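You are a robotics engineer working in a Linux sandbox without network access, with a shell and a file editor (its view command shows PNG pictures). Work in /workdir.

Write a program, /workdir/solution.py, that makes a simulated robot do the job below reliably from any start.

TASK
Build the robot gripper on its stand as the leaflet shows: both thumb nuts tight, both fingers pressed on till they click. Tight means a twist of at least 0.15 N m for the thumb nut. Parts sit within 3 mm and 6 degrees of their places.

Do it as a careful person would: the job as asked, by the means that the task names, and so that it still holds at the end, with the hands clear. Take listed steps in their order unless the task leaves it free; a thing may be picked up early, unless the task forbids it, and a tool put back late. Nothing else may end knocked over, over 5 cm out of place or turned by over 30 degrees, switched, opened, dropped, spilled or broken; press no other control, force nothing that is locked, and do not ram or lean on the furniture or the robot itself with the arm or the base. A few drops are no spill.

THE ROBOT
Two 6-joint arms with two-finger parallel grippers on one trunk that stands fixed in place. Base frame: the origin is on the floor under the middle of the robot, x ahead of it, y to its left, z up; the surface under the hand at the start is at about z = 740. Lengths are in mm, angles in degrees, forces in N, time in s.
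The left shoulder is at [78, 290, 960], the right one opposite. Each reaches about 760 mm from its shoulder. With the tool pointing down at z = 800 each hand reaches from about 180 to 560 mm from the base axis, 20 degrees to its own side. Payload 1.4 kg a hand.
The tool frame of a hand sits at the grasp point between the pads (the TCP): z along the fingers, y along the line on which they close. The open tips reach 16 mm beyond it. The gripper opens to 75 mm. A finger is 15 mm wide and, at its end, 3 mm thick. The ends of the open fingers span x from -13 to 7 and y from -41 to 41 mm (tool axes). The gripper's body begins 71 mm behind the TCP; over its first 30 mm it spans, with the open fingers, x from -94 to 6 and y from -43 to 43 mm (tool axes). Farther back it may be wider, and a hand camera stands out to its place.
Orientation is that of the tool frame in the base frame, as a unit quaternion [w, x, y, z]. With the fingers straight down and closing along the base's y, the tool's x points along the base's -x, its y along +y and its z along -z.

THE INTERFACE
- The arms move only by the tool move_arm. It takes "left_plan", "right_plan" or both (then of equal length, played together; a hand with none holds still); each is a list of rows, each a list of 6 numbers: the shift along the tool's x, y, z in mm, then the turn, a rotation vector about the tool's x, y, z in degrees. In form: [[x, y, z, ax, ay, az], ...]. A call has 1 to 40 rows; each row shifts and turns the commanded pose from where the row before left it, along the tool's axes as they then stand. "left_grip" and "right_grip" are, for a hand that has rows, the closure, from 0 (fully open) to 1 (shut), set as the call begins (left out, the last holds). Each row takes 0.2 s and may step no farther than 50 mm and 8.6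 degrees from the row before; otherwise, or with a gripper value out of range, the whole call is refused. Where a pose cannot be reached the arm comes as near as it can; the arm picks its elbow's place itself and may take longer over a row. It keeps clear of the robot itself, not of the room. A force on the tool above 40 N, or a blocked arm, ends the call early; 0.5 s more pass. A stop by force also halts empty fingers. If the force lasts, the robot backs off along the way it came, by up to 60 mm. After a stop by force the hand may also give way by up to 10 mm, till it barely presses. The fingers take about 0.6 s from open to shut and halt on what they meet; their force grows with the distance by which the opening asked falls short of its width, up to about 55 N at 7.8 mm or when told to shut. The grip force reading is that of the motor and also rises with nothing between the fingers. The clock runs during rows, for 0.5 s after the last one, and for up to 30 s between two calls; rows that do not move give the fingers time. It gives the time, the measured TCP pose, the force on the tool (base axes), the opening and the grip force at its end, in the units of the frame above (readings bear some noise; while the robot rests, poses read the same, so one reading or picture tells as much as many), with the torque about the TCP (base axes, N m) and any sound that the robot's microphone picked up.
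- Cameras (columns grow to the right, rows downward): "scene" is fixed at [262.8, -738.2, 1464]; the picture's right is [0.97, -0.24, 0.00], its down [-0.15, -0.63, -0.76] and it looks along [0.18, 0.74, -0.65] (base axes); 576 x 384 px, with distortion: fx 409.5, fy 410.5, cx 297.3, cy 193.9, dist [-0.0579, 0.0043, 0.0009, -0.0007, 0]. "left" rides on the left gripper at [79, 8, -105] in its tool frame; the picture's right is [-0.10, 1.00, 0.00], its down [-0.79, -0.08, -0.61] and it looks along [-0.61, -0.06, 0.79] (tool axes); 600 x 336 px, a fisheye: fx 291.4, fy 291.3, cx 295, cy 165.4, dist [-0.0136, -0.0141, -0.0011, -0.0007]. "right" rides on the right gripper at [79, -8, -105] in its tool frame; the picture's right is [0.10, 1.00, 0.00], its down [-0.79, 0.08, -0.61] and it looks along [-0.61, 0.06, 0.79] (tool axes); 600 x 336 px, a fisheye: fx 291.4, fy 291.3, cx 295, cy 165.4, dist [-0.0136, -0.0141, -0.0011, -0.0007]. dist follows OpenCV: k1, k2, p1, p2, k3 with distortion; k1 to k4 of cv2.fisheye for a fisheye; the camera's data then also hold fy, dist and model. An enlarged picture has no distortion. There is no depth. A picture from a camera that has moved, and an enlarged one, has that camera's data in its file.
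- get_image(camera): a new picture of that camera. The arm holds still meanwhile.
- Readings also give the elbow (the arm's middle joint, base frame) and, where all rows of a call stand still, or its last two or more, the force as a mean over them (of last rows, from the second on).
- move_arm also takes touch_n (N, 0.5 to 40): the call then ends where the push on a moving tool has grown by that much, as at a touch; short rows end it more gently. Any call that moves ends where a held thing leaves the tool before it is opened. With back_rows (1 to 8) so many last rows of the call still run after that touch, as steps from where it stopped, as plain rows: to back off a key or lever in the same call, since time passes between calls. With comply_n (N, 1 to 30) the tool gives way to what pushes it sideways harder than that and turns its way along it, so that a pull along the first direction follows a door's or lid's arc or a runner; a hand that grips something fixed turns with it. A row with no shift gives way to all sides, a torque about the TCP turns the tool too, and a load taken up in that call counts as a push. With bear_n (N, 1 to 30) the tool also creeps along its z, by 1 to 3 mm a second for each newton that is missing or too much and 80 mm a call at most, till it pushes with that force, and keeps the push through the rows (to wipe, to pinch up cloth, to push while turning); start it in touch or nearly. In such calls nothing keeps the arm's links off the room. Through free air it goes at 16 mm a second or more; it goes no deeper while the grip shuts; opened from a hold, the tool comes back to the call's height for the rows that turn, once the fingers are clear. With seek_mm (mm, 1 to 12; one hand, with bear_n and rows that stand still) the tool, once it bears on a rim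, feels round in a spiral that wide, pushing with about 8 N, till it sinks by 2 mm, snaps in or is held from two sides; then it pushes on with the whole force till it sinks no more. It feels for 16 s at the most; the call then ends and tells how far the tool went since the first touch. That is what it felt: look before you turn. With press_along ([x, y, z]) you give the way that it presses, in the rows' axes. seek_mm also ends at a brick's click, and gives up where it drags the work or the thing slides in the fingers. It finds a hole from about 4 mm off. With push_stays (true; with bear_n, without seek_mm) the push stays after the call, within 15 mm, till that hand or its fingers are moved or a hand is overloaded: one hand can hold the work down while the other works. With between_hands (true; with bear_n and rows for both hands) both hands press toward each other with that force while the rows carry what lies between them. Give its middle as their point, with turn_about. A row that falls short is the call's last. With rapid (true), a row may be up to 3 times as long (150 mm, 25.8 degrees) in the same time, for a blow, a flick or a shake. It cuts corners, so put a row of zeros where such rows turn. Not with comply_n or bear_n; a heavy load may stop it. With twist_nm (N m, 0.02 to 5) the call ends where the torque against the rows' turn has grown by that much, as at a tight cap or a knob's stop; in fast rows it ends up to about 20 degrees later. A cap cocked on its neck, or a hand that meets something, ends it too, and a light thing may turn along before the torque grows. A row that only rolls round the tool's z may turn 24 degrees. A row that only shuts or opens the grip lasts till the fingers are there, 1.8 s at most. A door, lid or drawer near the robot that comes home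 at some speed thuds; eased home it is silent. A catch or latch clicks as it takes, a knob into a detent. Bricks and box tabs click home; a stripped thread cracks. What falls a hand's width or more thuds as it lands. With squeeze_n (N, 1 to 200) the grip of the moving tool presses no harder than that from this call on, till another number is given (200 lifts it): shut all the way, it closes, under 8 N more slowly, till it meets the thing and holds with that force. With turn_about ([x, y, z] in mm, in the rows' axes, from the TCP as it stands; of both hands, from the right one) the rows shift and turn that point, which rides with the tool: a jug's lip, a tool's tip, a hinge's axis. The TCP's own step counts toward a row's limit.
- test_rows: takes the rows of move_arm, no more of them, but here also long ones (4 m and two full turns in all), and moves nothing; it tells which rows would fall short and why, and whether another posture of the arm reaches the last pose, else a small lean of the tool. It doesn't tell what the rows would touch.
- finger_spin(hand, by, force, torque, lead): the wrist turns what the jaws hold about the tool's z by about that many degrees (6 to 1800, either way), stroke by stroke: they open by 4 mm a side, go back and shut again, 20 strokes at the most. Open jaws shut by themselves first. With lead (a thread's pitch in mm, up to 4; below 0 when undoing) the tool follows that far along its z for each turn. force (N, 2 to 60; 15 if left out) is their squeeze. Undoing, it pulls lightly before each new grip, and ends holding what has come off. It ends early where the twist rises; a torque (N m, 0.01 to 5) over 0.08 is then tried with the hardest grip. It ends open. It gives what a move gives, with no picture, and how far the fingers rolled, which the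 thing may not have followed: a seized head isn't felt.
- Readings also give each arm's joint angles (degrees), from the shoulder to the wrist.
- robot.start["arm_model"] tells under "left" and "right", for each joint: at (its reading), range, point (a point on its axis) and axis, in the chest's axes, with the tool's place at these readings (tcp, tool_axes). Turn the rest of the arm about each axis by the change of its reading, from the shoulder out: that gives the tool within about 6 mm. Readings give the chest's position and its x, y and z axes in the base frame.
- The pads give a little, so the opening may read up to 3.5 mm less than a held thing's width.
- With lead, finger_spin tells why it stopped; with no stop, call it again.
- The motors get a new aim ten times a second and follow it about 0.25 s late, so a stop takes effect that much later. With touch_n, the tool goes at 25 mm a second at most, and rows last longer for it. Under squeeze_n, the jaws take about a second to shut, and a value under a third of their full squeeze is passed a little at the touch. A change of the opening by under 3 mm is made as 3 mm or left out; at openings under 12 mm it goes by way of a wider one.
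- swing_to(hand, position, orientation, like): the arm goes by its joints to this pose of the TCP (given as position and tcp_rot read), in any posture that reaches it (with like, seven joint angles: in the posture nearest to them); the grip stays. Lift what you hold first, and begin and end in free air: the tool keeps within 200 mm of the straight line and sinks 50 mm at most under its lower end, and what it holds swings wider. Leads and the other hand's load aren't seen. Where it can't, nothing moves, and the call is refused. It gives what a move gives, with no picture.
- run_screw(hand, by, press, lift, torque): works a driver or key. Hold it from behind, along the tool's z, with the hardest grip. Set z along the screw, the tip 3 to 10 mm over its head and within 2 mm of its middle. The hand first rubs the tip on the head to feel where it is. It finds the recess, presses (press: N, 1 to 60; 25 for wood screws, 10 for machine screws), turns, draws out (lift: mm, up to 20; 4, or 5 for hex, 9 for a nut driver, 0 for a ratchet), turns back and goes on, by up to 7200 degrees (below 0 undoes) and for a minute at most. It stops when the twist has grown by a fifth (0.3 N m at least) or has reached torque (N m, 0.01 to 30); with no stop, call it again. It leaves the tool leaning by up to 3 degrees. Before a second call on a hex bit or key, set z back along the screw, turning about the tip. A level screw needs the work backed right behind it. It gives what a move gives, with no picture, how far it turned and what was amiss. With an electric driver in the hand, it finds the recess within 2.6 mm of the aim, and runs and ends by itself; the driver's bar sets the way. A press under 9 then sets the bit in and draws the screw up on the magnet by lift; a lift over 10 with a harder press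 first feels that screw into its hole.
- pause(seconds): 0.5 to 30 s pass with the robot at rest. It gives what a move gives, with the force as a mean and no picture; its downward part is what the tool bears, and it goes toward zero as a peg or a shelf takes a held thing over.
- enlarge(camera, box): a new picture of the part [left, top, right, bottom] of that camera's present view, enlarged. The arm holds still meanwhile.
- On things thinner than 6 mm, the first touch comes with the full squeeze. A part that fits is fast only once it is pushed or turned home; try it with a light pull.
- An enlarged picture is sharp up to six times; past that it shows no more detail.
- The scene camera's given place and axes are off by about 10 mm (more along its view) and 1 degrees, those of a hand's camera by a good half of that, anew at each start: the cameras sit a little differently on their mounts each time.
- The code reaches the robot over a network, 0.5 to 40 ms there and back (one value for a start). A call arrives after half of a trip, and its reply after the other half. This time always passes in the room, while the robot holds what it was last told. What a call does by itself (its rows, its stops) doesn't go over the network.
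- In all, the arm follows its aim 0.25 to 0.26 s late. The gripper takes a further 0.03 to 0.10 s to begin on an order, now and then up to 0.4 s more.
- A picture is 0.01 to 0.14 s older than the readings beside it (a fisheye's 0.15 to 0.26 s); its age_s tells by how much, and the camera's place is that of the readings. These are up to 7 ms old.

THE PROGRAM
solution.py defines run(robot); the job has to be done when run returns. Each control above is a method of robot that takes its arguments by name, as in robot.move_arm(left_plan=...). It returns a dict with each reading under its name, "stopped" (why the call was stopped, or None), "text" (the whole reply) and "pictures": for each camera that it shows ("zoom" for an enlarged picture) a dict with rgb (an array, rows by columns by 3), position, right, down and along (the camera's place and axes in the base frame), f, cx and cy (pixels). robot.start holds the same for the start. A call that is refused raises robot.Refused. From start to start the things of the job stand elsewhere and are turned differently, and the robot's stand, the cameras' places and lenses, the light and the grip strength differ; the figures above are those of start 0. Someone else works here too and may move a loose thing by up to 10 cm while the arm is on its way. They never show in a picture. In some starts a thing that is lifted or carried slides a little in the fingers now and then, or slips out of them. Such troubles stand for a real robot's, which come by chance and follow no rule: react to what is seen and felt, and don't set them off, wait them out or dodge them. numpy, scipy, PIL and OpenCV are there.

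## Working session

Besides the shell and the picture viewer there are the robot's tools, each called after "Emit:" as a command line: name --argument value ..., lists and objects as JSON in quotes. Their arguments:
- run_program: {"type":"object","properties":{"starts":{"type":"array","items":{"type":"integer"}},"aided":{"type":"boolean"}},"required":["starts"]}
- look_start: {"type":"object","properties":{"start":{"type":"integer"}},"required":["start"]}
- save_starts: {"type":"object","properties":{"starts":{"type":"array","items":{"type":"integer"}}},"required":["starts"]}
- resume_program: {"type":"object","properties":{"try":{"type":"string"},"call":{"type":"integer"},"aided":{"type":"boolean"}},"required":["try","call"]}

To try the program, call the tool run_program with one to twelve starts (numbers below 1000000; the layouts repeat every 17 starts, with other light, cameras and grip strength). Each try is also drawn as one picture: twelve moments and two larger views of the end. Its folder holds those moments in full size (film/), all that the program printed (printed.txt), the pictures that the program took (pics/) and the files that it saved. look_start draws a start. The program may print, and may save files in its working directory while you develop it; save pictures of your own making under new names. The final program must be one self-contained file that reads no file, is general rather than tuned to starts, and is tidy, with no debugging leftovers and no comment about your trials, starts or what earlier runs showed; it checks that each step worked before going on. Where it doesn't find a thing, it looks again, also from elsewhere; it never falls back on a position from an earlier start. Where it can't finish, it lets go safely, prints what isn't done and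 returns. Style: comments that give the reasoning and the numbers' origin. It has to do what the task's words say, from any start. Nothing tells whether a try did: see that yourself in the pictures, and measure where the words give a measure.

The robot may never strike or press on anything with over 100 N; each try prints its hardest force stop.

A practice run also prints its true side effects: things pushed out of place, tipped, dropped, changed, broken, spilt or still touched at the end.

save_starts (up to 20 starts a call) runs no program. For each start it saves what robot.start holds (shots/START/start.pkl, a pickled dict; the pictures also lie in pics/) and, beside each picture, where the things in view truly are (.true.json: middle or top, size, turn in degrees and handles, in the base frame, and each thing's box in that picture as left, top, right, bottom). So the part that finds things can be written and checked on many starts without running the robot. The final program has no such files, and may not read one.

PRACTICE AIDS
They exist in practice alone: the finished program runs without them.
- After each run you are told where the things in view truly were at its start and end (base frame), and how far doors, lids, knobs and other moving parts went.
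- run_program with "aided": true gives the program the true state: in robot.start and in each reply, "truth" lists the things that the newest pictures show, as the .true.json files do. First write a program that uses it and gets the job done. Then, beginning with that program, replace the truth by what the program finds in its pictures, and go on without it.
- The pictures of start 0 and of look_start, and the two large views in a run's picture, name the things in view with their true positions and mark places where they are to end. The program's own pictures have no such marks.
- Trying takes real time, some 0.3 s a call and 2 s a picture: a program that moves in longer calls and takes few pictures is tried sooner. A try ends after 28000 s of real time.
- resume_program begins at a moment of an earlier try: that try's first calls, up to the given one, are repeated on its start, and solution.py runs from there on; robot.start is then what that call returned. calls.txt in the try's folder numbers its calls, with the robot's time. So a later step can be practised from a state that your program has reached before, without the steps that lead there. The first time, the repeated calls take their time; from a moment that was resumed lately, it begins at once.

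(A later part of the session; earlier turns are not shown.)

Emit:
run_program --starts '[170,171,173,174,177,178,179,180,181,183,185,186]'

```text
start 170: the program ran to its end; ended at 2043 s after 1533 calls; force stops 0; side effects: none; picture: runs/054_start170/film.png
truly, at the start (base frame, mm): gear motor middle [417.0, 171.0, 769.0], turned 158.0 degrees; driver board middle [565.0, 219.0, 764.0], turned -102.0 degrees; capacitor middle [284.0, 62.0, 755.0], turned 88.0 degrees; gripper shell middle [556.0, 348.0, 763.0], turned -17.0 degrees; guide deck middle [418.0, 301.0, 748.0], turned -78.0 degrees; brass pinion middle [418.0, -31.0, 750.0], turned -167.0 degrees; slotted cover middle [624.0, -335.0, 761.0], turned -89.0 degrees; toothed rack middle [631.0, 443.0, 757.0], turned -6.0 degrees; finger pad middle [425.0, -357.0, 753.0], turned 33.0 degrees; toothed rack middle [429.0, 489.0, 757.0], turned 157.0 degrees; finger pad middle [348.0, -51.0, 753.0], turned -125.0 degrees; camera mast middle [554.0, 169.0, 776.0], turned -102.0 degrees; wrist camera middle [491.0, -240.0, 752.0], turned -38.0 degrees; thumb nut middle [552.0, -122.0, 749.0], turned -80.0 degrees; gripper finger middle [426.0, 48.0, 748.0], turned -168.0 degrees; thumb nut middle [421.0, -221.0, 749.0], turned -147.0 degrees
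truly, at the end (base frame, mm): gear motor middle [515.0, 4.0, 808.0], turned 110.0 degrees; driver board middle [516.0, 37.0, 797.0], turned -90.0 degrees; capacitor middle [516.0, -27.0, 794.0], turned 32.0 degrees; gripper shell middle [515.0, 5.0, 799.0], turned -90.0 degrees; guide deck middle [514.0, 5.0, 830.0], turned -90.0 degrees; brass pinion middle [514.0, 5.0, 838.0], turned -103.0 degrees; slotted cover middle [515.0, 6.0, 841.0], turned 90.0 degrees; toothed rack middle [497.0, 22.0, 845.0], turned -90.0 degrees; finger pad middle [513.0, -3.0, 906.0], turned 91.0 degrees; toothed rack middle [532.0, 2.0, 845.0], turned 90.0 degrees; finger pad middle [516.0, 27.0, 906.0], turned -89.0 degrees; camera mast middle [458.0, 5.0, 802.0], turned -90.0 degrees; wrist camera middle [457.0, 5.0, 835.0], turned -90.0 degrees; thumb nut middle [515.0, 66.0, 853.0], turned 147.0 degrees; gripper finger middle [521.0, -3.0, 882.0], turned 90.0 degrees; thumb nut middle [515.0, -56.0, 853.0], turned 166.0 degrees
done 16

start 171: the program ran to its end; ended at 1361 s after 1026 calls; force stops 0; side effects: none; picture: runs/054_start171/film.png
truly, at the start (base frame, mm): gear motor middle [286.0, -205.0, 769.0], turned 149.0 degrees; driver board middle [474.0, 117.0, 764.0], turned -113.0 degrees; capacitor middle [356.0, -200.0, 755.0], turned 72.0 degrees; gripper shell middle [661.0, 236.0, 763.0], turned 7.0 degrees; guide deck middle [268.0, 281.0, 748.0], turned 2.0 degrees; brass pinion middle [225.0, -96.0, 750.0], turned 13.0 degrees; slotted cover middle [545.0, -455.0, 761.0], turned -69.0 degrees; toothed rack middle [358.0, 434.0, 757.0], turned 41.0 degrees; finger pad middle [298.0, -129.0, 753.0], turned -1.0 degrees;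 toothed rack middle [248.0, 124.0, 757.0], turned 175.0 degrees; finger pad middle [344.0, -266.0, 753.0], turned -142.0 degrees; camera mast middle [454.0, 70.0, 776.0], turned -113.0 degrees; wrist camera middle [340.0, -511.0, 752.0], turned -135.0 degrees; thumb nut middle [535.0, -106.0, 749.0], turned -179.0 degrees; gripper finger middle [267.0, -302.0, 748.0], turned 178.0 degrees; thumb nut middle [479.0, -85.0, 749.0], turned 47.0 degrees
truly, at the end (base frame, mm): gear motor middle [414.0, -95.0, 808.0], turned 59.0 degrees; driver board middle [415.0, -64.0, 797.0], turned -90.0 degrees; capacitor middle [415.0, -128.0, 794.0], turned -144.0 degrees; gripper shell middle [416.0, -95.0, 799.0], turned -90.0 degrees; guide deck middle [414.0, -94.0, 830.0], turned -90.0 degrees; brass pinion middle [414.0, -95.0, 838.0], turned -61.0 degrees; slotted cover middle [414.0, -95.0, 841.0], turned 90.0 degrees; toothed rack middle [431.0, -111.0, 845.0], turned 90.0 degrees; finger pad middle [417.0, -73.0, 906.0], turned -89.0 degrees; toothed rack middle [397.0, -78.0, 845.0], turned -91.0 degrees; finger pad middle [414.0, -117.0, 906.0], turned -88.0 degrees; camera mast middle [357.0, -95.0, 802.0], turned -90.0 degrees; wrist camera middle [357.0, -95.0, 835.0], turned -90.0 degrees; thumb nut middle [415.0, -156.0, 853.0], turned 131.0 degrees; gripper finger middle [422.0, -116.0, 882.0], turned 92.0 degrees; thumb nut middle [415.0, -34.0, 853.0], turned -14.0 degrees
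done 17

start 173: the program ran to its end; ended at 1562 s after 1121 calls; force stops 0; side effects: none; picture: runs/054_start173/film.png
truly, at the start (base frame, mm): gear motor middle [369.0, -59.0, 769.0], turned 110.0 degrees; driver board middle [584.0, 126.0, 764.0], turned -92.0 degrees; capacitor middle [434.0, 42.0, 755.0], turned 116.0 degrees; gripper shell middle [603.0, 268.0, 763.0], turned 163.0 degrees; guide deck middle [407.0, 335.0, 748.0], turned -100.0 degrees; brass pinion middle [323.0, -3.0, 750.0], turned -84.0 degrees; slotted cover middle [574.0, -423.0, 761.0], turned -86.0 degrees; toothed rack middle [276.0, 412.0, 757.0], turned 167.0 degrees; finger pad middle [358.0, -349.0, 753.0], turned 140.0 degrees; toothed rack middle [447.0, 161.0, 757.0], turned 41.0 degrees; finger pad middle [295.0, -214.0, 753.0], turned 109.0 degrees; camera mast middle [582.0, 75.0, 776.0], turned -92.0 degrees; wrist camera middle [336.0, 154.0, 752.0], turned 19.0 degrees; thumb nut middle [542.0, -313.0, 749.0], turned 29.0 degrees; gripper finger middle [304.0, -142.0, 748.0], turned -125.0 degrees; thumb nut middle [265.0, -392.0, 749.0], turned -136.0 degrees
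truly, at the end (base frame, mm): gear motor middle [465.0, -46.0, 808.0], turned -68.0 degrees; driver board middle [466.0, -13.0, 797.0], turned -90.0 degrees; capacitor middle [466.0, -77.0, 794.0], turned -126.0 degrees; gripper shell middle [466.0, -45.0, 799.0], turned 90.0 degrees; guide deck middle [465.0, -45.0, 830.0], turned 90.0 degrees; brass pinion middle [465.0, -46.0, 838.0], turned -15.0 degrees; slotted cover middle [465.0, -46.0, 841.0], turned 91.0 degrees; toothed rack middle [482.0, -63.0, 845.0], turned 90.0 degrees; finger pad middle [463.0, -68.0, 906.0], turned 92.0 degrees; toothed rack middle [448.0, -29.0, 845.0], turned -90.0 degrees; finger pad middle [466.0, -24.0, 906.0], turned 90.0 degrees; camera mast middle [407.0, -45.0, 802.0], turned -88.0 degrees; wrist camera middle [408.0, -45.0, 835.0], turned 93.0 degrees; thumb nut middle [465.0, 16.0, 853.0], turned -17.0 degrees; gripper finger middle [472.0, -68.0, 882.0], turned 91.0 degrees; thumb nut middle [465.0, -106.0, 853.0], turned 176.0 degrees
done 17

start 174: the program ran to its end; ended at 1611 s after 1132 calls; force stops 0; side effects: none; picture: runs/054_start174/film.png
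truly, at the start (base frame, mm): gear motor middle [404.0, -16.0, 769.0], turned -89.0 degrees; driver board middle [515.0, 148.0, 764.0], turned -126.0 degrees; capacitor middle [470.0, 40.0, 755.0], turned -145.0 degrees; gripper shell middle [631.0, 332.0, 763.0], turned -126.0 degrees; guide deck middle [451.0, 403.0, 748.0], turned -22.0 degrees; brass pinion middle [308.0, 243.0, 750.0], turned -151.0 degrees; slotted cover middle [497.0, -430.0, 761.0], turned -111.0 degrees; toothed rack middle [331.0, 60.0, 757.0], turned 41.0 degrees; finger pad middle [343.0, -55.0, 753.0], turned -70.0 degrees; toothed rack middle [306.0, 332.0, 757.0], turned 91.0 degrees; finger pad middle [327.0, -464.0, 753.0], turned -41.0 degrees; camera mast middle [485.0, 107.0, 776.0], turned -126.0 degrees; wrist camera middle [563.0, -143.0, 752.0], turned 8.0 degrees; thumb nut middle [415.0, -258.0, 749.0], turned 47.0 degrees; gripper finger middle [514.0, -293.0, 748.0], turned 4.0 degrees; thumb nut middle [303.0, -393.0, 749.0], turned 34.0 degrees
truly, at the end (base frame, mm): gear motor middle [464.0, -45.0, 808.0], turned -177.0 degrees; driver board middle [464.0, -12.0, 797.0], turned 90.0 degrees; capacitor middle [465.0, -77.0, 794.0], turned -147.0 degrees; gripper shell middle [465.0, -45.0, 799.0], turned 90.0 degrees; guide deck middle [465.0, -44.0, 830.0], turned -90.0 degrees; brass pinion middle [465.0, -45.0, 838.0], turned 176.0 degrees; slotted cover middle [465.0, -44.0, 841.0], turned -90.0 degrees; toothed rack middle [448.0, -28.0, 845.0], turned -90.0 degrees; finger pad middle [467.0, -23.0, 906.0], turned -90.0 degrees; toothed rack middle [482.0, -62.0, 845.0], turned 90.0 degrees; finger pad middle [465.0, -67.0, 906.0], turned -89.0 degrees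; camera mast middle [408.0, -45.0, 802.0], turned -90.0 degrees; wrist camera middle [407.0, -45.0, 835.0], turned -90.0 degrees; thumb nut middle [465.0, 16.0, 853.0], turned -3.0 degrees; gripper finger middle [473.0, -67.0, 882.0], turned 91.0 degrees; thumb nut middle [465.0, -106.0, 853.0], turned -113.0 degrees
done 17

start 177: the program ran to its end; ended at 1613 s after 1221 calls; force stops 0; side effects: none; picture: runs/054_start177/film.png
truly, at the start (base frame, mm): gear motor middle [409.0, -49.0, 769.0], turned 75.0 degrees; driver board middle [645.0, 164.0, 764.0], turned -98.0 degrees; capacitor middle [340.0, -70.0, 755.0], turned 151.0 degrees; gripper shell middle [384.0, 84.0, 763.0], turned 173.0 degrees; guide deck middle [516.0, 130.0, 748.0], turned 100.0 degrees; brass pinion middle [573.0, 282.0, 750.0], turned -136.0 degrees; slotted cover middle [540.0, -448.0, 761.0], turned -101.0 degrees; toothed rack middle [409.0, 242.0, 757.0], turned -105.0 degrees; finger pad middle [533.0, -247.0, 753.0], turned 33.0 degrees; toothed rack middle [328.0, 232.0, 757.0], turned -112.0 degrees; finger pad middle [598.0, -311.0, 753.0], turned 100.0 degrees; camera mast middle [638.0, 113.0, 776.0], turned -98.0 degrees; wrist camera middle [405.0, -281.0, 752.0], turned 81.0 degrees; thumb nut middle [526.0, -312.0, 749.0], turned -63.0 degrees; gripper finger middle [695.0, -13.0, 748.0], turned 156.0 degrees; thumb nut middle [463.0, -499.0, 749.0], turned -150.0 degrees
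truly, at the end (base frame, mm): gear motor middle [565.0, -95.0, 808.0], turned 99.0 degrees; capacitor middle [565.0, -126.0, 794.0], turned 106.0 degrees; gripper shell middle [565.0, -95.0, 799.0], turned -90.0 degrees; guide deck middle [564.0, -94.0, 830.0], turned -90.0 degrees; brass pinion middle [565.0, -95.0, 838.0], turned 129.0 degrees; slotted cover middle [565.0, -96.0, 841.0], turned 90.0 degrees; toothed rack middle [547.0, -79.0, 845.0], turned -90.0 degrees; finger pad middle [564.0, -118.0, 906.0], turned 90.0 degrees; toothed rack middle [582.0, -113.0, 845.0], turned 90.0 degrees; finger pad middle [566.0, -74.0, 906.0], turned 90.0 degrees; camera mast middle [507.0, -95.0, 802.0], turned -89.0 degrees; wrist camera middle [507.0, -95.0, 835.0], turned 94.0 degrees; thumb nut middle [565.0, -34.0, 853.0], turned -108.0 degrees; gripper finger middle [572.0, -118.0, 882.0], turned 90.0 degrees; thumb nut middle [565.0, -156.0, 853.0], turned 162.0 degrees; gripper finger middle [557.0, -74.0, 882.0], turned -90.0 degrees
done 17

start 178: the program ran to its end; ended at 1339 s after 997 calls; force stops 0; side effects: none; picture: runs/054_start178/film.png
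truly, at the start (base frame, mm): gear motor middle [534.0, -172.0, 769.0], turned -170.0 degrees; driver board middle [439.0, 147.0, 764.0], turned -88.0 degrees; capacitor middle [504.0, -28.0, 755.0], turned -115.0 degrees; gripper shell middle [441.0, 347.0, 763.0], turned -47.0 degrees; guide deck middle [308.0, 395.0, 748.0], turned -96.0 degrees; brass pinion middle [536.0, 126.0, 750.0], turned 58.0 degrees; slotted cover middle [602.0, -343.0, 761.0], turned -121.0 degrees; toothed rack middle [203.0, 375.0, 757.0], turned 107.0 degrees; finger pad middle [210.0, -438.0, 753.0], turned -43.0 degrees; toothed rack middle [386.0, 102.0, 757.0], turned -90.0 degrees; finger pad middle [427.0, -443.0, 753.0], turned 40.0 degrees; camera mast middle [441.0, 97.0, 776.0], turned -88.0 degrees; wrist camera middle [276.0, -363.0, 752.0], turned 160.0 degrees; thumb nut middle [266.0, -202.0, 749.0], turned -112.0 degrees; gripper finger middle [241.0, 4.0, 748.0], turned 53.0 degrees; thumb nut middle [444.0, -137.0, 749.0], turned -41.0 degrees
truly, at the end (base frame, mm): driver board middle [416.0, -13.0, 797.0], turned -90.0 degrees; capacitor middle [415.0, -77.0, 794.0], turned -128.0 degrees; gripper shell middle [415.0, -46.0, 799.0], turned -90.0 degrees; guide deck middle [414.0, -46.0, 830.0], turned 90.0 degrees; brass pinion middle [414.0, -46.0, 838.0], turned -52.0 degrees; slotted cover middle [415.0, -44.0, 841.0], turned -89.0 degrees; toothed rack middle [432.0, -62.0, 845.0], turned 90.0 degrees; finger pad middle [414.0, -66.0, 906.0], turned -91.0 degrees; toothed rack middle [397.0, -29.0, 845.0], turned -90.0 degrees; finger pad middle [416.0, -24.0, 906.0], turned 91.0 degrees; camera mast middle [357.0, -45.0, 802.0], turned -90.0 degrees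; wrist camera middle [358.0, -45.0, 835.0], turned 90.0 degrees; thumb nut middle [415.0, -106.0, 853.0], turned 112.0 degrees; gripper finger middle [422.0, -66.0, 882.0], turned 89.0 degrees; thumb nut middle [415.0, 16.0, 853.0], turned 168.0 degrees; gripper finger middle [407.0, -24.0, 882.0], turned -89.0 degrees
done 17

start 179: the program ran to its end; ended at 1392 s after 994 calls; force stops 0; side effects: none; picture: runs/054_start179/film.png
truly, at the start (base frame, mm): gear motor middle [356.0, 17.0, 769.0], turned -148.0 degrees; driver board middle [562.0, 195.0, 764.0], turned -100.0 degrees; capacitor middle [398.0, -85.0, 755.0], turned 2.0 degrees; gripper shell middle [448.0, 507.0, 763.0], turned -84.0 degrees; guide deck middle [335.0, 493.0, 748.0], turned 79.0 degrees; brass pinion middle [266.0, 119.0, 750.0], turned 138.0 degrees; slotted cover middle [472.0, -186.0, 761.0], turned -87.0 degrees; toothed rack middle [274.0, 298.0, 757.0], turned 111.0 degrees; finger pad middle [250.0, -394.0, 753.0], turned -162.0 degrees; toothed rack middle [322.0, 131.0, 757.0], turned -104.0 degrees; finger pad middle [396.0, -33.0, 753.0], turned 135.0 degrees; camera mast middle [553.0, 145.0, 776.0], turned -100.0 degrees; wrist camera middle [486.0, -375.0, 752.0], turned 92.0 degrees; thumb nut middle [374.0, -145.0, 749.0], turned -71.0 degrees; gripper finger middle [356.0, -206.0, 748.0], turned 33.0 degrees; thumb nut middle [556.0, -189.0, 749.0], turned 78.0 degrees
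truly, at the end (base frame, mm): gear motor middle [464.0, 55.0, 808.0], turned -164.0 degrees; driver board middle [464.0, 86.0, 797.0], turned -90.0 degrees; capacitor middle [465.0, 23.0, 794.0], turned 20.0 degrees; gripper shell middle [465.0, 55.0, 799.0], turned 90.0 degrees; guide deck middle [464.0, 55.0, 830.0], turned -90.0 degrees; brass pinion middle [464.0, 55.0, 838.0], turned -102.0 degrees; slotted cover middle [464.0, 56.0, 841.0], turned -90.0 degrees; toothed rack middle [482.0, 38.0, 845.0], turned 91.0 degrees; finger pad middle [464.0, 32.0, 906.0], turned -89.0 degrees; toothed rack middle [447.0, 71.0, 845.0], turned -90.0 degrees; finger pad middle [466.0, 77.0, 906.0], turned 91.0 degrees; camera mast middle [407.0, 55.0, 802.0], turned -90.0 degrees; wrist camera middle [407.0, 55.0, 835.0], turned 90.0 degrees; thumb nut middle [465.0, 116.0, 853.0], turned -144.0 degrees; gripper finger middle [457.0, 77.0, 882.0], turned -89.0 degrees; thumb nut middle [465.0, -6.0, 853.0], turned 32.0 degrees
done 17

start 180: the program ran to its end; ended at 1507 s after 1074 calls; force stops 0; side effects: none; picture: runs/054_start180/film.png
truly, at the start (base frame, mm): gear motor middle [358.0, -232.0, 769.0], turned -120.0 degrees; driver board middle [549.0, 171.0, 764.0], turned -87.0 degrees; capacitor middle [326.0, 110.0, 755.0], turned -106.0 degrees; gripper shell middle [542.0, 272.0, 763.0], turned 34.0 degrees; guide deck middle [321.0, 278.0, 748.0], turned 111.0 degrees; brass pinion middle [282.0, 39.0, 750.0], turned -92.0 degrees; slotted cover middle [519.0, -314.0, 761.0], turned -73.0 degrees; toothed rack middle [416.0, 99.0, 757.0], turned -89.0 degrees; finger pad middle [350.0, -371.0, 753.0], turned 30.0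 degrees; toothed rack middle [557.0, -59.0, 757.0], turned 98.0 degrees; finger pad middle [554.0, -453.0, 753.0], turned -90.0 degrees; camera mast middle [551.0, 120.0, 776.0], turned -87.0 degrees; wrist camera middle [272.0, -429.0, 752.0], turned 126.0 degrees; thumb nut middle [414.0, -339.0, 749.0], turned -4.0 degrees; gripper finger middle [251.0, -350.0, 748.0], turned 13.0 degrees; thumb nut middle [297.0, -153.0, 749.0], turned -134.0 degrees
truly, at the end (base frame, mm): gear motor middle [465.0, -45.0, 808.0], turned 163.0 degrees; capacitor middle [465.0, -77.0, 794.0], turned 29.0 degrees; gripper shell middle [465.0, -45.0, 799.0], turned -90.0 degrees; guide deck middle [465.0, -45.0, 830.0], turned 90.0 degrees; brass pinion middle [465.0, -44.0, 838.0], turned 90.0 degrees; slotted cover middle [465.0, -45.0, 841.0], turned 90.0 degrees; toothed rack middle [447.0, -29.0, 845.0], turned -90.0 degrees; finger pad middle [465.0, -24.0, 906.0], turned 91.0 degrees; toothed rack middle [482.0, -62.0, 845.0], turned 90.0 degrees; finger pad middle [464.0, -67.0, 906.0], turned -89.0 degrees; camera mast middle [407.0, -45.0, 802.0], turned 0.0 degrees; wrist camera middle [406.0, -44.0, 835.0], turned -90.0 degrees; thumb nut middle [465.0, -106.0, 853.0], turned -124.0 degrees; gripper finger middle [473.0, -67.0, 882.0], turned 90.0 degrees; thumb nut middle [465.0, 16.0, 853.0], turned -176.0 degrees; gripper finger middle [457.0, -24.0, 882.0], turned -89.0 degrees
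done 17

start 181: the program ran to its end; ended at 898 s after 771 calls; force stops 0; side effects: none; picture: runs/054_start181/film.png
truly, at the start (base frame, mm): gear motor middle [598.0, -2.0, 769.0], turned 13.0 degrees; driver board middle [441.0, 155.0, 764.0], turned -55.0 degrees; capacitor middle [334.0, -194.0, 755.0], turned 166.0 degrees; gripper shell middle [453.0, 411.0, 763.0], turned 120.0 degrees; guide deck middle [324.0, 385.0, 748.0], turned 93.0 degrees; brass pinion middle [550.0, 37.0, 750.0], turned 106.0 degrees; slotted cover middle [413.0, -333.0, 761.0], turned -76.0 degrees; toothed rack middle [239.0, 357.0, 757.0], turned -135.0 degrees; finger pad middle [255.0, -247.0, 753.0], turned 41.0 degrees; toothed rack middle [294.0, 203.0, 757.0], turned -113.0 degrees; finger pad middle [540.0, -103.0, 753.0], turned -167.0 degrees; camera mast middle [470.0, 113.0, 776.0], turned -55.0 degrees; wrist camera middle [307.0, -78.0, 752.0], turned -116.0 degrees; thumb nut middle [361.0, -67.0, 749.0], turned -178.0 degrees; gripper finger middle [532.0, -176.0, 748.0], turned 166.0 degrees; thumb nut middle [518.0, -29.0, 749.0], turned 74.0 degrees
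truly, at the end (base frame, mm): gear motor middle [464.0, -45.0, 808.0], turned 44.0 degrees; driver board middle [464.0, -12.0, 797.0], turned -90.0 degrees; capacitor middle [465.0, -77.0, 794.0], turned 73.0 degrees; gripper shell middle [465.0, -45.0, 799.0], turned 90.0 degrees; guide deck middle [464.0, -44.0, 830.0], turned -90.0 degrees; brass pinion middle [464.0, -45.0, 838.0], turned 107.0 degrees; slotted cover middle [465.0, -45.0, 842.0], turned 90.0 degrees; toothed rack middle [482.0, -61.0, 845.0], turned 90.0 degrees; finger pad middle [255.0, -247.0, 753.0], turned 41.0 degrees; toothed rack middle [446.0, -28.0, 845.0], turned -90.0 degrees; finger pad middle [277.0, -340.0, 753.0], turned -150.0 degrees; camera mast middle [471.0, 113.0, 776.0], turned -55.0 degrees; wrist camera middle [307.0, -78.0, 752.0], turned -116.0 degrees; thumb nut middle [361.0, -67.0, 749.0], turned -178.0 degrees; gripper finger middle [313.0, -300.0, 748.0], turned 120.0 degrees; gripper finger middle [370.0, -377.0, 749.0], turned -133.0 degrees
done 9

start 183: the program ran to its end; ended at 1489 s after 1105 calls; force stops 0; side effects: none; picture: runs/054_start183/film.png
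truly, at the start (base frame, mm): gear motor middle [544.0, 286.0, 769.0], turned 50.0 degrees; driver board middle [560.0, 220.0, 764.0], turned -83.0 degrees; capacitor middle [367.0, -196.0, 755.0], turned -118.0 degrees; gripper shell middle [693.0, 307.0, 763.0], turned 30.0 degrees; guide deck middle [397.0, 423.0, 748.0], turned 130.0 degrees; brass pinion middle [310.0, 91.0, 750.0], turned 128.0 degrees; slotted cover middle [562.0, -366.0, 761.0], turned -94.0 degrees; toothed rack middle [434.0, 194.0, 757.0], turned 108.0 degrees; finger pad middle [554.0, -219.0, 753.0], turned 108.0 degrees; toothed rack middle [381.0, 14.0, 757.0], turned 120.0 degrees; finger pad middle [437.0, -151.0, 753.0], turned -1.0 degrees; camera mast middle [566.0, 170.0, 776.0], turned -83.0 degrees; wrist camera middle [324.0, -395.0, 752.0], turned 44.0 degrees; thumb nut middle [627.0, 161.0, 749.0], turned -110.0 degrees; gripper finger middle [639.0, -17.0, 748.0], turned 83.0 degrees; thumb nut middle [495.0, -168.0, 749.0], turned 104.0 degrees
truly, at the end (base frame, mm): capacitor middle [515.0, -26.0, 794.0], turned -104.0 degrees; gripper shell middle [515.0, 5.0, 799.0], turned -90.0 degrees; guide deck middle [514.0, 5.0, 830.0], turned 90.0 degrees; brass pinion middle [514.0, 5.0, 838.0], turned 95.0 degrees; slotted cover middle [515.0, 5.0, 841.0], turned 91.0 degrees; toothed rack middle [497.0, 22.0, 845.0], turned -91.0 degrees; finger pad middle [514.0, -17.0, 906.0], turned 89.0 degrees; toothed rack middle [532.0, -12.0, 845.0], turned 90.0 degrees; finger pad middle [516.0, 28.0, 906.0], turned -90.0 degrees; camera mast middle [457.0, 5.0, 802.0], turned 0.0 degrees; wrist camera middle [457.0, 4.0, 835.0], turned 91.0 degrees; thumb nut middle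 [515.0, 66.0, 853.0], turned 113.0 degrees; gripper finger middle [522.0, -17.0, 882.0], turned 90.0 degrees; thumb nut middle [515.0, -56.0, 853.0], turned 88.0 degrees; gripper finger middle [507.0, 27.0, 882.0], turned -90.0 degrees; cover rest middle [562.0, -366.0, 749.0], turned -94.0 degrees
done 17

start 185: the program ran to its end; ended at 1437 s after 1073 calls; force stops 0; side effects: none; picture: runs/054_start185/film.png
truly, at the start (base frame, mm): gear motor middle [338.0, 61.0, 769.0], turned -108.0 degrees; driver board middle [517.0, 169.0, 764.0], turned -88.0 degrees; capacitor middle [318.0, 338.0, 755.0], turned 132.0 degrees; gripper shell middle [543.0, 342.0, 763.0], turned 0.0 degrees; guide deck middle [405.0, 290.0, 748.0], turned -78.0 degrees; brass pinion middle [428.0, -94.0, 750.0], turned 116.0 degrees; slotted cover middle [546.0, -436.0, 761.0], turned -104.0 degrees; toothed rack middle [367.0, 157.0, 757.0], turned -139.0 degrees; finger pad middle [501.0, -267.0, 753.0], turned -170.0 degrees; toothed rack middle [447.0, 99.0, 757.0], turned 105.0 degrees; finger pad middle [397.0, -371.0, 753.0], turned 2.0 degrees; camera mast middle [519.0, 118.0, 776.0], turned -88.0 degrees; wrist camera middle [349.0, -52.0, 752.0], turned -124.0 degrees; thumb nut middle [467.0, -382.0, 749.0], turned 100.0 degrees; gripper finger middle [604.0, -85.0, 748.0], turned 143.0 degrees; thumb nut middle [513.0, -206.0, 749.0], turned 129.0 degrees
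truly, at the end (base frame, mm): gear motor middle [514.0, -45.0, 808.0], turned -179.0 degrees; driver board middle [515.0, -12.0, 797.0], turned -90.0 degrees; capacitor middle [515.0, -76.0, 794.0], turned 148.0 degrees; gripper shell middle [516.0, -45.0, 799.0], turned -90.0 degrees; guide deck middle [515.0, -46.0, 830.0], turned -90.0 degrees; brass pinion middle [515.0, -45.0, 838.0], turned 159.0 degrees; slotted cover middle [515.0, -44.0, 841.0], turned 91.0 degrees; toothed rack middle [532.0, -62.0, 845.0], turned 90.0 degrees; finger pad middle [516.0, -23.0, 906.0], turned 90.0 degrees; toothed rack middle [498.0, -28.0, 845.0], turned -91.0 degrees; finger pad middle [514.0, -67.0, 906.0], turned 90.0 degrees; camera mast middle [457.0, -45.0, 802.0], turned -89.0 degrees; wrist camera middle [457.0, -45.0, 835.0], turned -89.0 degrees; thumb nut middle [515.0, -106.0, 853.0], turned -41.0 degrees; gripper finger middle [522.0, -67.0, 882.0], turned 90.0 degrees; thumb nut middle [515.0, 16.0, 853.0], turned 87.0 degrees
done 17

start 186: the program ran to its end; ended at 1302 s after 969 calls; force stops 0; side effects: none; picture: runs/054_start186/film.png
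truly, at the start (base frame, mm): gear motor middle [352.0, 159.0, 769.0], turned -125.0 degrees; driver board middle [485.0, 135.0, 764.0], turned -55.0 degrees; capacitor middle [290.0, -96.0, 755.0], turned 31.0 degrees; gripper shell middle [680.0, 278.0, 763.0], turned 31.0 degrees; guide deck middle [430.0, 393.0, 748.0], turned 57.0 degrees; brass pinion middle [402.0, 262.0, 750.0], turned -2.0 degrees; slotted cover middle [585.0, -417.0, 761.0], turned -94.0 degrees; toothed rack middle [250.0, 155.0, 757.0], turned 84.0 degrees; finger pad middle [407.0, -463.0, 753.0], turned -107.0 degrees; toothed rack middle [251.0, 331.0, 757.0], turned -92.0 degrees; finger pad middle [256.0, -52.0, 753.0], turned -48.0 degrees; camera mast middle [514.0, 94.0, 776.0], turned -55.0 degrees; wrist camera middle [269.0, -383.0, 752.0], turned 169.0 degrees; thumb nut middle [475.0, -360.0, 749.0], turned -92.0 degrees; gripper finger middle [375.0, -39.0, 748.0], turned 45.0 degrees; thumb nut middle [335.0, -511.0, 749.0], turned 141.0 degrees
truly, at the end (base frame, mm): gear motor middle [464.0, -45.0, 808.0], turned 143.0 degrees; driver board middle [465.0, -14.0, 797.0], turned -90.0 degrees; capacitor middle [465.0, -78.0, 794.0], turned -104.0 degrees; gripper shell middle [465.0, -45.0, 799.0], turned -90.0 degrees; guide deck middle [464.0, -44.0, 830.0], turned -90.0 degrees; brass pinion middle [465.0, -45.0, 838.0], turned -63.0 degrees; slotted cover middle [466.0, -45.0, 841.0], turned 90.0 degrees; toothed rack middle [447.0, -29.0, 845.0], turned -90.0 degrees; finger pad middle [464.0, -66.0, 906.0], turned -90.0 degrees; toothed rack middle [483.0, -62.0, 845.0], turned 90.0 degrees; finger pad middle [466.0, -23.0, 906.0], turned -90.0 degrees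; camera mast middle [407.0, -45.0, 802.0], turned 1.0 degrees; wrist camera middle [407.0, -45.0, 835.0], turned -89.0 degrees; thumb nut middle [465.0, 16.0, 853.0], turned -90.0 degrees; gripper finger middle [457.0, -24.0, 882.0], turned -90.0 degrees; thumb nut middle [465.0, -106.0, 853.0], turned 50.0 degrees
done 17
```

```bash
cd /workdir; ls runs | tail -15; grep -nE 'SEATED|rack off|FINAL|pushed|HALT|Trace|Stuck' runs/054_start170/log.txt | head -80
```

```text
053_start0
053_start14
053_start6
054_start170
054_start171
054_start173
054_start174
054_start177
054_start178
054_start179
054_start180
054_start181
054_start183
054_start185
054_start186
242: 114  189.1 SEATED motor [ 0.59 -0.5  -0.64  0.33 -0.43  0.  ] 0.65
292: 157  246.2 SEATED capacitor [ 0.47  0.57  0.37  0.23 -0.04  0.  ] 0.63
333: 194  290.9 SEATED driver board [ 0.69  0.35 -0.09  0.83 -0.29 -0.08] 0.75
345: 203  304.9 HALT the shell slipped from the jaws
387: 240  343.6 SEATED shell [-0.92 -0.16  0.35 -0.06  1.55  0.48] 0.72
428: 278  381.5 SEATED deck [-0.05 -0.04  0.33 -0.02 -0.3   0.25] 0.77
462: 313  423.6 SEATED pinion [ 0.52 -0.3   0.19  0.26  0.32  0.  ] 0.70
506: 353  465.4 SEATED rack [ 0.61 -0.13  0.18 -0.    0.09 -0.1 ] 0.63
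546: 390  510.3 SEATED rack [-0.48 -0.49  0.27  0.32  0.4  -0.09] 0.55
555: 404  539.0 HALT the cover had to be put down
606: 443  581.4 SEATED cover [ 0.42  0.23  0.35 -0.03 -0.6  -0.13] 0.81
642: 478  621.1 SEATED thumb nut [ 0.43 -0.24  0.25  0.03  0.45  0.  ] 0.75
733: 620  850.3 SEATED thumb nut [ 0.45 -0.15 -0.    0.04  0.51 -0.  ] 0.63
818: 752 1070.4   rack off by [-0.    0.63 -0.  ]
821: 757 1074.6 SEATED finger [-0.16 -0.09  0.07  0.77  0.01 -0.22] 0.67
856: 791 1110.7   rack off by [-0.    0.41 -0.  ]
859: 796 1115.0 SEATED finger [-0.36 -0.53 -0.38  0.67 -2.13  0.92] 0.57
925: 851 1173.9 SEATED finger pad [ 0.41  0.3   0.29 -0.96 -0.09  0.11] 0.75
1157:1025 1352.1 SEATED finger pad [ 0.58  0.08  0.7  -0.18  0.73 -0.64] 0.81
1190:1059 1389.0 SEATED mast [ 0.49  0.34 -0.02  0.02 -0.01  0.09] 0.70
1228:1095 1428.4 SEATED camera [-0.14 -0.17 -0.49  0.11 -0.2  -0.03] 0.70
1232:1100 1434.2 FINAL 0 [-0.31  4.61] [ 0.19 -1.24  0.44 -4.38 -0.21  0.61] [ 0.3  -0.28  0.52  0.33 -0.3   0.46]
1235:1105 1440.8 FINAL 0 [-0.15  4.27] [ 0.31 -1.02  0.34 -3.97 -0.17  0.62] [ 0.39 -0.3   0.62  0.16 -0.32  0.29]
1237:1108 1443.5 FINAL 0 [-0.28  4.56] [ 0.39 -0.96  0.42 -4.14 -0.34  0.57] [ 0.33 -0.36  0.61  0.19 -0.33  0.11]
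1241:1114 1452.8  pushed 1.50 [-0.67  1.48] 22.40
1243:1119 1456.9 FINAL 0 [-0.11  1.22] [ 0.58 -0.6   0.24 -1.38 -0.37  0.57] [-0.18 -0.37  0.68  0.6  -0.43  0.42]
1246:1125 1465.2 FINAL 1 [-9.69  2.3 ] [-9.93 -0.33  0.23 -1.9   0.01 -0.66] [ 0.26  0.22  0.71 -0.18  0.29 -0.54]
1249:1131 1480.2 FINAL 1 [-9.99  1.8 ] [-9.84  0.09  0.22 -1.19 -0.34 -0.98] [ 0.38  0.31  0.29 -0.27  0.21 -0.37]
1251:1134 1482.9 FINAL 1 [-10.12   2.12] [-9.9  -0.16  0.28 -1.6  -0.43 -1.08] [ 0.48  0.4   0.3  -1.35  0.49  0.27]
1258:1143 1495.4  pushed 1.50 [-1.1   0.86] 22.40
1261:1148 1499.4 FINAL 1 [-8.56  0.29] [-8.98 -1.17 -0.02 -1.01  0.08 -0.95] [-0.6   8.77  0.63  0.17  0.79  0.6 ]
1268:1157 1512.5  pushed 1.50 [-1.42 -0.19] 22.10
1272:1161 1517.3  pushed 2.00 [-0.44  0.1 ] 22.10
1273:1162 1518.7  pushed 3.00 [-0.52  1.87] 22.10
1276:1167 1522.7 FINAL 1 [-8.02 -0.38] [-9.26 -3.56  2.86 -2.34  0.87 -0.17] [-0.6   0.46 -0.94  0.99  2.94 -0.41]
1283:1176 1536.6  pushed 1.50 [-4.52 -1.72] 21.40
1287:1180 1541.4  pushed 2.00 [-4.2  -3.11] 21.40
1291:1184 1546.2  pushed 3.00 [-4.1  -3.17] 21.40
1294:1189 1550.3 FINAL 1 [-4.43  1.73] [-4.14 -1.21  0.1  -2.18 -0.19  0.06] [ 2.81  1.11  1.47  0.62  2.17 -1.2 ]
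1301:1198 1566.5  pushed 1.50 [-3.84  0.39] 21.40
1305:1202 1571.3  pushed 2.00 [-4.02  0.12] 21.40
1309:1206 1576.1  pushed 3.00 [-3.81 -0.05] 21.80
1312:1211 1580.2 FINAL 1 [-4.56 -1.42] [-4.16 -0.35 -0.14  0.77 -0.26  0.12] [-0.92  0.51  0.23 -0.48 -2.35 -0.24]
1319:1220 1595.8  pushed 1.50 [-5.86 10.6 ] 0.00
1323:1224 1600.6  pushed 2.00 [-5.35 27.92] 0.00
1327:1228 1605.6  pushed 3.00 [-0.21 48.39] 0.00
1330:1233 1609.8 FINAL 1 [-4.7   1.26] [-3.98  6.37  2.5   3.78 -0.63 -0.54] [-4.1   0.98 -5.5  -0.84 -1.47  0.53]
1334:1239 1618.8 FINAL 0 [0.33 0.99] [ 0.09  0.05 -0.54 -0.7   0.2   0.13] [-0.02 -0.35  0.58  0.48  0.81  0.19]
1338:1244 1624.8 FINAL 1 [ 1.27 -2.26] [ 0.   -0.    7.38  1.7   0.76 -0.77] [ 0.04 -4.43  0.26 -0.11  0.5   2.47]
1342:1249 1631.7 FINAL 1 [-4.42 -0.77] [-3.99  0.24  3.78  0.77 -0.39 -0.32] [-0.68  0.53  1.17 -1.88 -0.42  0.38]
1345:1252 1634.7 FINAL 1 [-4.26 -0.78] [-4.45 -0.73  0.19  0.12 -0.13 -1.18] [-0.13  0.83  0.65  0.08 -0.9   0.92]
1352:1261 1648.3  pushed 1.50 [-4.79  5.66] 0.00
1356:1265 1653.1  pushed 2.00 [-2.64 16.82] 0.00
1359:1268 1656.8  pushed 3.00 [ 0.2  38.24] 0.00
1362:1273 1661.0 FINAL 1 [-4.    3.79] [-4.87  0.61  1.   -2.26  0.32 -1.27] [-0.23 -0.88  0.99  0.14  1.18  0.82]
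1369:1282 1676.8  pushed 1.50 [-4.32 -3.59] 20.70
1373:1286 1681.6  pushed 2.00 [-3.9  -3.02] 21.40
1379:1290 1687.1  pushed 3.00 [-4.38 19.97] 0.00
1382:1295 1692.2 FINAL 1 [-4.81  3.75] [-3.81 -0.27  0.8  -2.96 -0.77 -0.12] [ 0.67  1.11  0.78 -1.1   0.58 -0.74]
1389:1304 1709.2  pushed 1.50 [-5.93  7.59] 0.00
1393:1308 1714.0  pushed 2.00 [-4.01 20.26] 0.00
1397:1312 1718.8  pushed 3.00 [ 0.93 42.9 ] 0.00
1400:1317 1723.8 FINAL 1 [-4.24  6.19] [-4.6   0.98  2.15 -3.78 -0.08 -1.29] [ 1.48 -0.48  1.68 -0.24 -0.38  1.29]
1407:1326 1742.0  pushed 1.50 [-5.49  8.07] 0.00
1411:1330 1746.8  pushed 2.00 [-4.86 20.96] 0.00
1415:1334 1751.8  pushed 3.00 [ 1.27 41.04] 0.00
1418:1339 1756.4 FINAL 1 [-3.85  4.5 ] [-5.    1.78  1.3  -1.91  0.48 -1.51] [ 3.06 -0.13 -1.46  0.55  2.16  1.3 ]
1427:1348 1774.8  pushed 1.50 [-6.21  8.44] 0.00
1431:1352 1779.6  pushed 2.00 [-5.15 21.29] 0.00
1435:1356 1784.6  pushed 3.00 [-4.17 43.12] 0.00
1438:1361 1788.8 FINAL 1 [-4.09  6.35] [-4.56  0.64  0.63 -4.15 -0.02 -1.38] [3.   1.19 1.53 0.5  4.   1.51]
1442:1368 1802.6 FINAL 0 [0.3  2.37] [ 0.4  -0.12 -0.06 -1.89  0.09  0.63] [ 0.22 -0.16  0.49  0.32  1.25  0.86]
1445:1374 1817.8 FINAL 0 [-0.09  2.59] [ 0.46 -0.38  0.21 -2.28 -0.08  1.3 ] [ 0.04 -0.39  0.53  0.04 -0.07 -0.32]
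1447:1377 1820.4 FINAL 0 [-0.25  2.61] [ 0.57 -0.38  0.31 -2.3  -0.29  1.23] [ 0.03 -0.42  0.59 -0.19 -0.14 -0.65]
1451:1383 1829.4  pushed 1.50 [-0.18  0.44] 22.40
1453:1388 1833.6 FINAL 0 [-0.19  0.28] [ 0.57  0.16  0.07 -0.18 -0.27  1.26] [-0.04 -0.85  0.55 -0.28  0.16 -1.69]
1457:1394 1841.1 FINAL 1 [-3.13  8.57] [-3.39  5.04 -2.27 -2.58  0.1  -0.36] [ 0.7  -0.67 -0.13 -0.68  2.6   0.13]
1461:1400 1857.8 FINAL 1 [-2.64  2.29] [-4.94 -1.48 -3.16 -2.61  0.93 -3.02] [ 3.12 -2.22 14.79  1.1   2.74  3.41]
1464:1403 1861.1 FINAL 1 [-0.93 -0.76] [-2.47 -0.08  5.05  0.5   1.15  0.06] [-1.19 -1.63 -1.4  -0.39 -0.2  -0.49]
1467:1409 1869.0 FINAL 0 [ 0.16 -0.19] [ 0.62  0.26 -0.16  0.28 -0.18  0.69] [ 0.29 -0.16  0.66  0.37  0.83  0.92]
```

```bash
cd /workdir; tail -80 runs/054_start181/log.txt | cut -c1-260; cat runs/054_start181/printed.txt | tail -20 | cut -c1-250
```

```text
 741  853.0   blob grey [ 376. -369.] []
 742  855.0 TEXT [stops so far: 1]
 743  855.0 review []
 743  855.0   blob grey [ 376. -367.] []
 744  857.8 TEXT [stops so far: 1]
 745  857.8 review []
 745  857.8   blob brass [521. -29.] [[thumb nut 0.75]]
 745  857.8   blob grey [ 501. -101.] []
 745  857.8   blob grey [ 560. -182.] []
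 745  857.8   blob grey [ 526. -155.] []
 745  857.8   blob grey [ 532. -190.] []
 745  857.8 plan finger@[530, -178, 747]/0.68 3.02 [[r [ 562. -186.] 36 15 0.87] [r [ 336. -328.] 36 15 0.87]]
 746  862.9 TEXT [stops so far: 1]
 747  863.6 TEXT [stops so far: 1]
 748  863.6  locate 0 [261 43 6 38] 0.87 [ 0.33  2.54 -2.02 -0.79  0.34 -0.29]
 749  865.8 TEXT [stops so far: 1]
 750  865.8  locate 0 [199] 0.73 [-0.63 -0.63 -0.43 -0.02  0.25  0.02]
 750  865.8  at grip [-0.53 -0.92 -0.63  0.03  0.1  -0.25]
 751  868.4 TEXT [stops so far: 1]
 751  868.4  shut 35.90 36.00 31.80
 752  870.1 TEXT [stops so far: 1]
 753  870.1  in hand 0.72 [ 0.04 -0.13  0.35  0.32  0.13 -1.19] 35.90 
 753  870.1 plan finger@[533, -177, 747]/0.68 1.11 [[r [ 336. -328.] 36 16 1.11]]
 754  874.8 TEXT [stops so far: 1]
 755  874.8  in hand 0.80 [-0.07 -0.04 -0.25 -0.24 -0.34  0.11] 35.90 
 756  876.8 TEXT [stops so far: 1]
 757  877.5 TEXT [stops so far: 1]
 758  878.6 TEXT [stops so far: 1]
 759  880.5 TEXT [stops so far: 1]
 759  880.5 HALT no grip fits the thumb nut as it seems to lie
 760  884.8 TEXT [stops so far: 1]
 761  884.8 review []
 761  884.8   blob grey [ 453. -125.] []
 761  884.8   blob grey [405. -47.] []
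 761  884.8   blob grey [369. -68.] []
 761  884.8   blob grey [ 414. -105.] []
 762  887.0 TEXT [stops so far: 1]
 763  887.0 review []
 763  887.0   blob grey [388. -54.] []
 763  887.0   blob grey [ 455. -125.] []
 763  887.0   blob grey [329. -93.] []
 763  887.0   blob grey [441. 171.] []
 763  887.0   blob grey [734. 243.] []
 764  890.2 TEXT [stops so far: 1]
 765  890.2 review []
 765  890.2   blob brass [523. -29.] [[thumb nut 0.44]]
 765  890.2   blob black [414. -31.] []
 765  890.2   blob grey [456. 160.] []
 765  890.2   blob grey [414. -22.] []
 765  890.2   blob grey [452.  40.] []
 765  890.2   blob grey [516.  16.] []
 766  892.7 TEXT [stops so far: 1]
 767  892.7 review []
 768  895.0 TEXT [stops so far: 1]
 769  895.0 review []
 769  895.0   blob black [417. -32.] []
 769  895.0   blob black [518.  -8.] []
 769  895.0   blob grey [460.  39.] []
 769  895.0   blob grey [521. -10.] []
 769  895.0   blob grey [498.  94.] []
 769  895.0   blob grey [413. -22.] []
 770  897.8 TEXT [stops so far: 1]
 771  897.8 review []
 771  897.8   blob black [413. -54.] []
 771  897.8   blob grey [413. -58.] []
 771  897.8 Traceback (most recent call last):
  File "/workdir/dev/devrun.py", line 35, in run
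    c.bring(step.kind,step)
    ~~~~~~~^^^^^^^^^^^^^^^^
  File "/workdir/src/l_main.py", line 100, in bring
    if self.leg(thing, step):
       ~~~~~~~~^^^^^^^^^^^^^
  File "/workdir/src/l_main.py", line 58, in leg
    h, site = self.plan(thing, step)
              ~~~~~~~~~^^^^^^^^^^^^^
  File "/workdir/src/i_grasp.py", line 206, in plan
    raise Stuck("no grip brings the %s to its place" % thing.kind.name)
i_grasp.Stuck: no grip brings the thumb nut to its place

 771  897.8 checkpoint fail cpu 140.86
done 9
```

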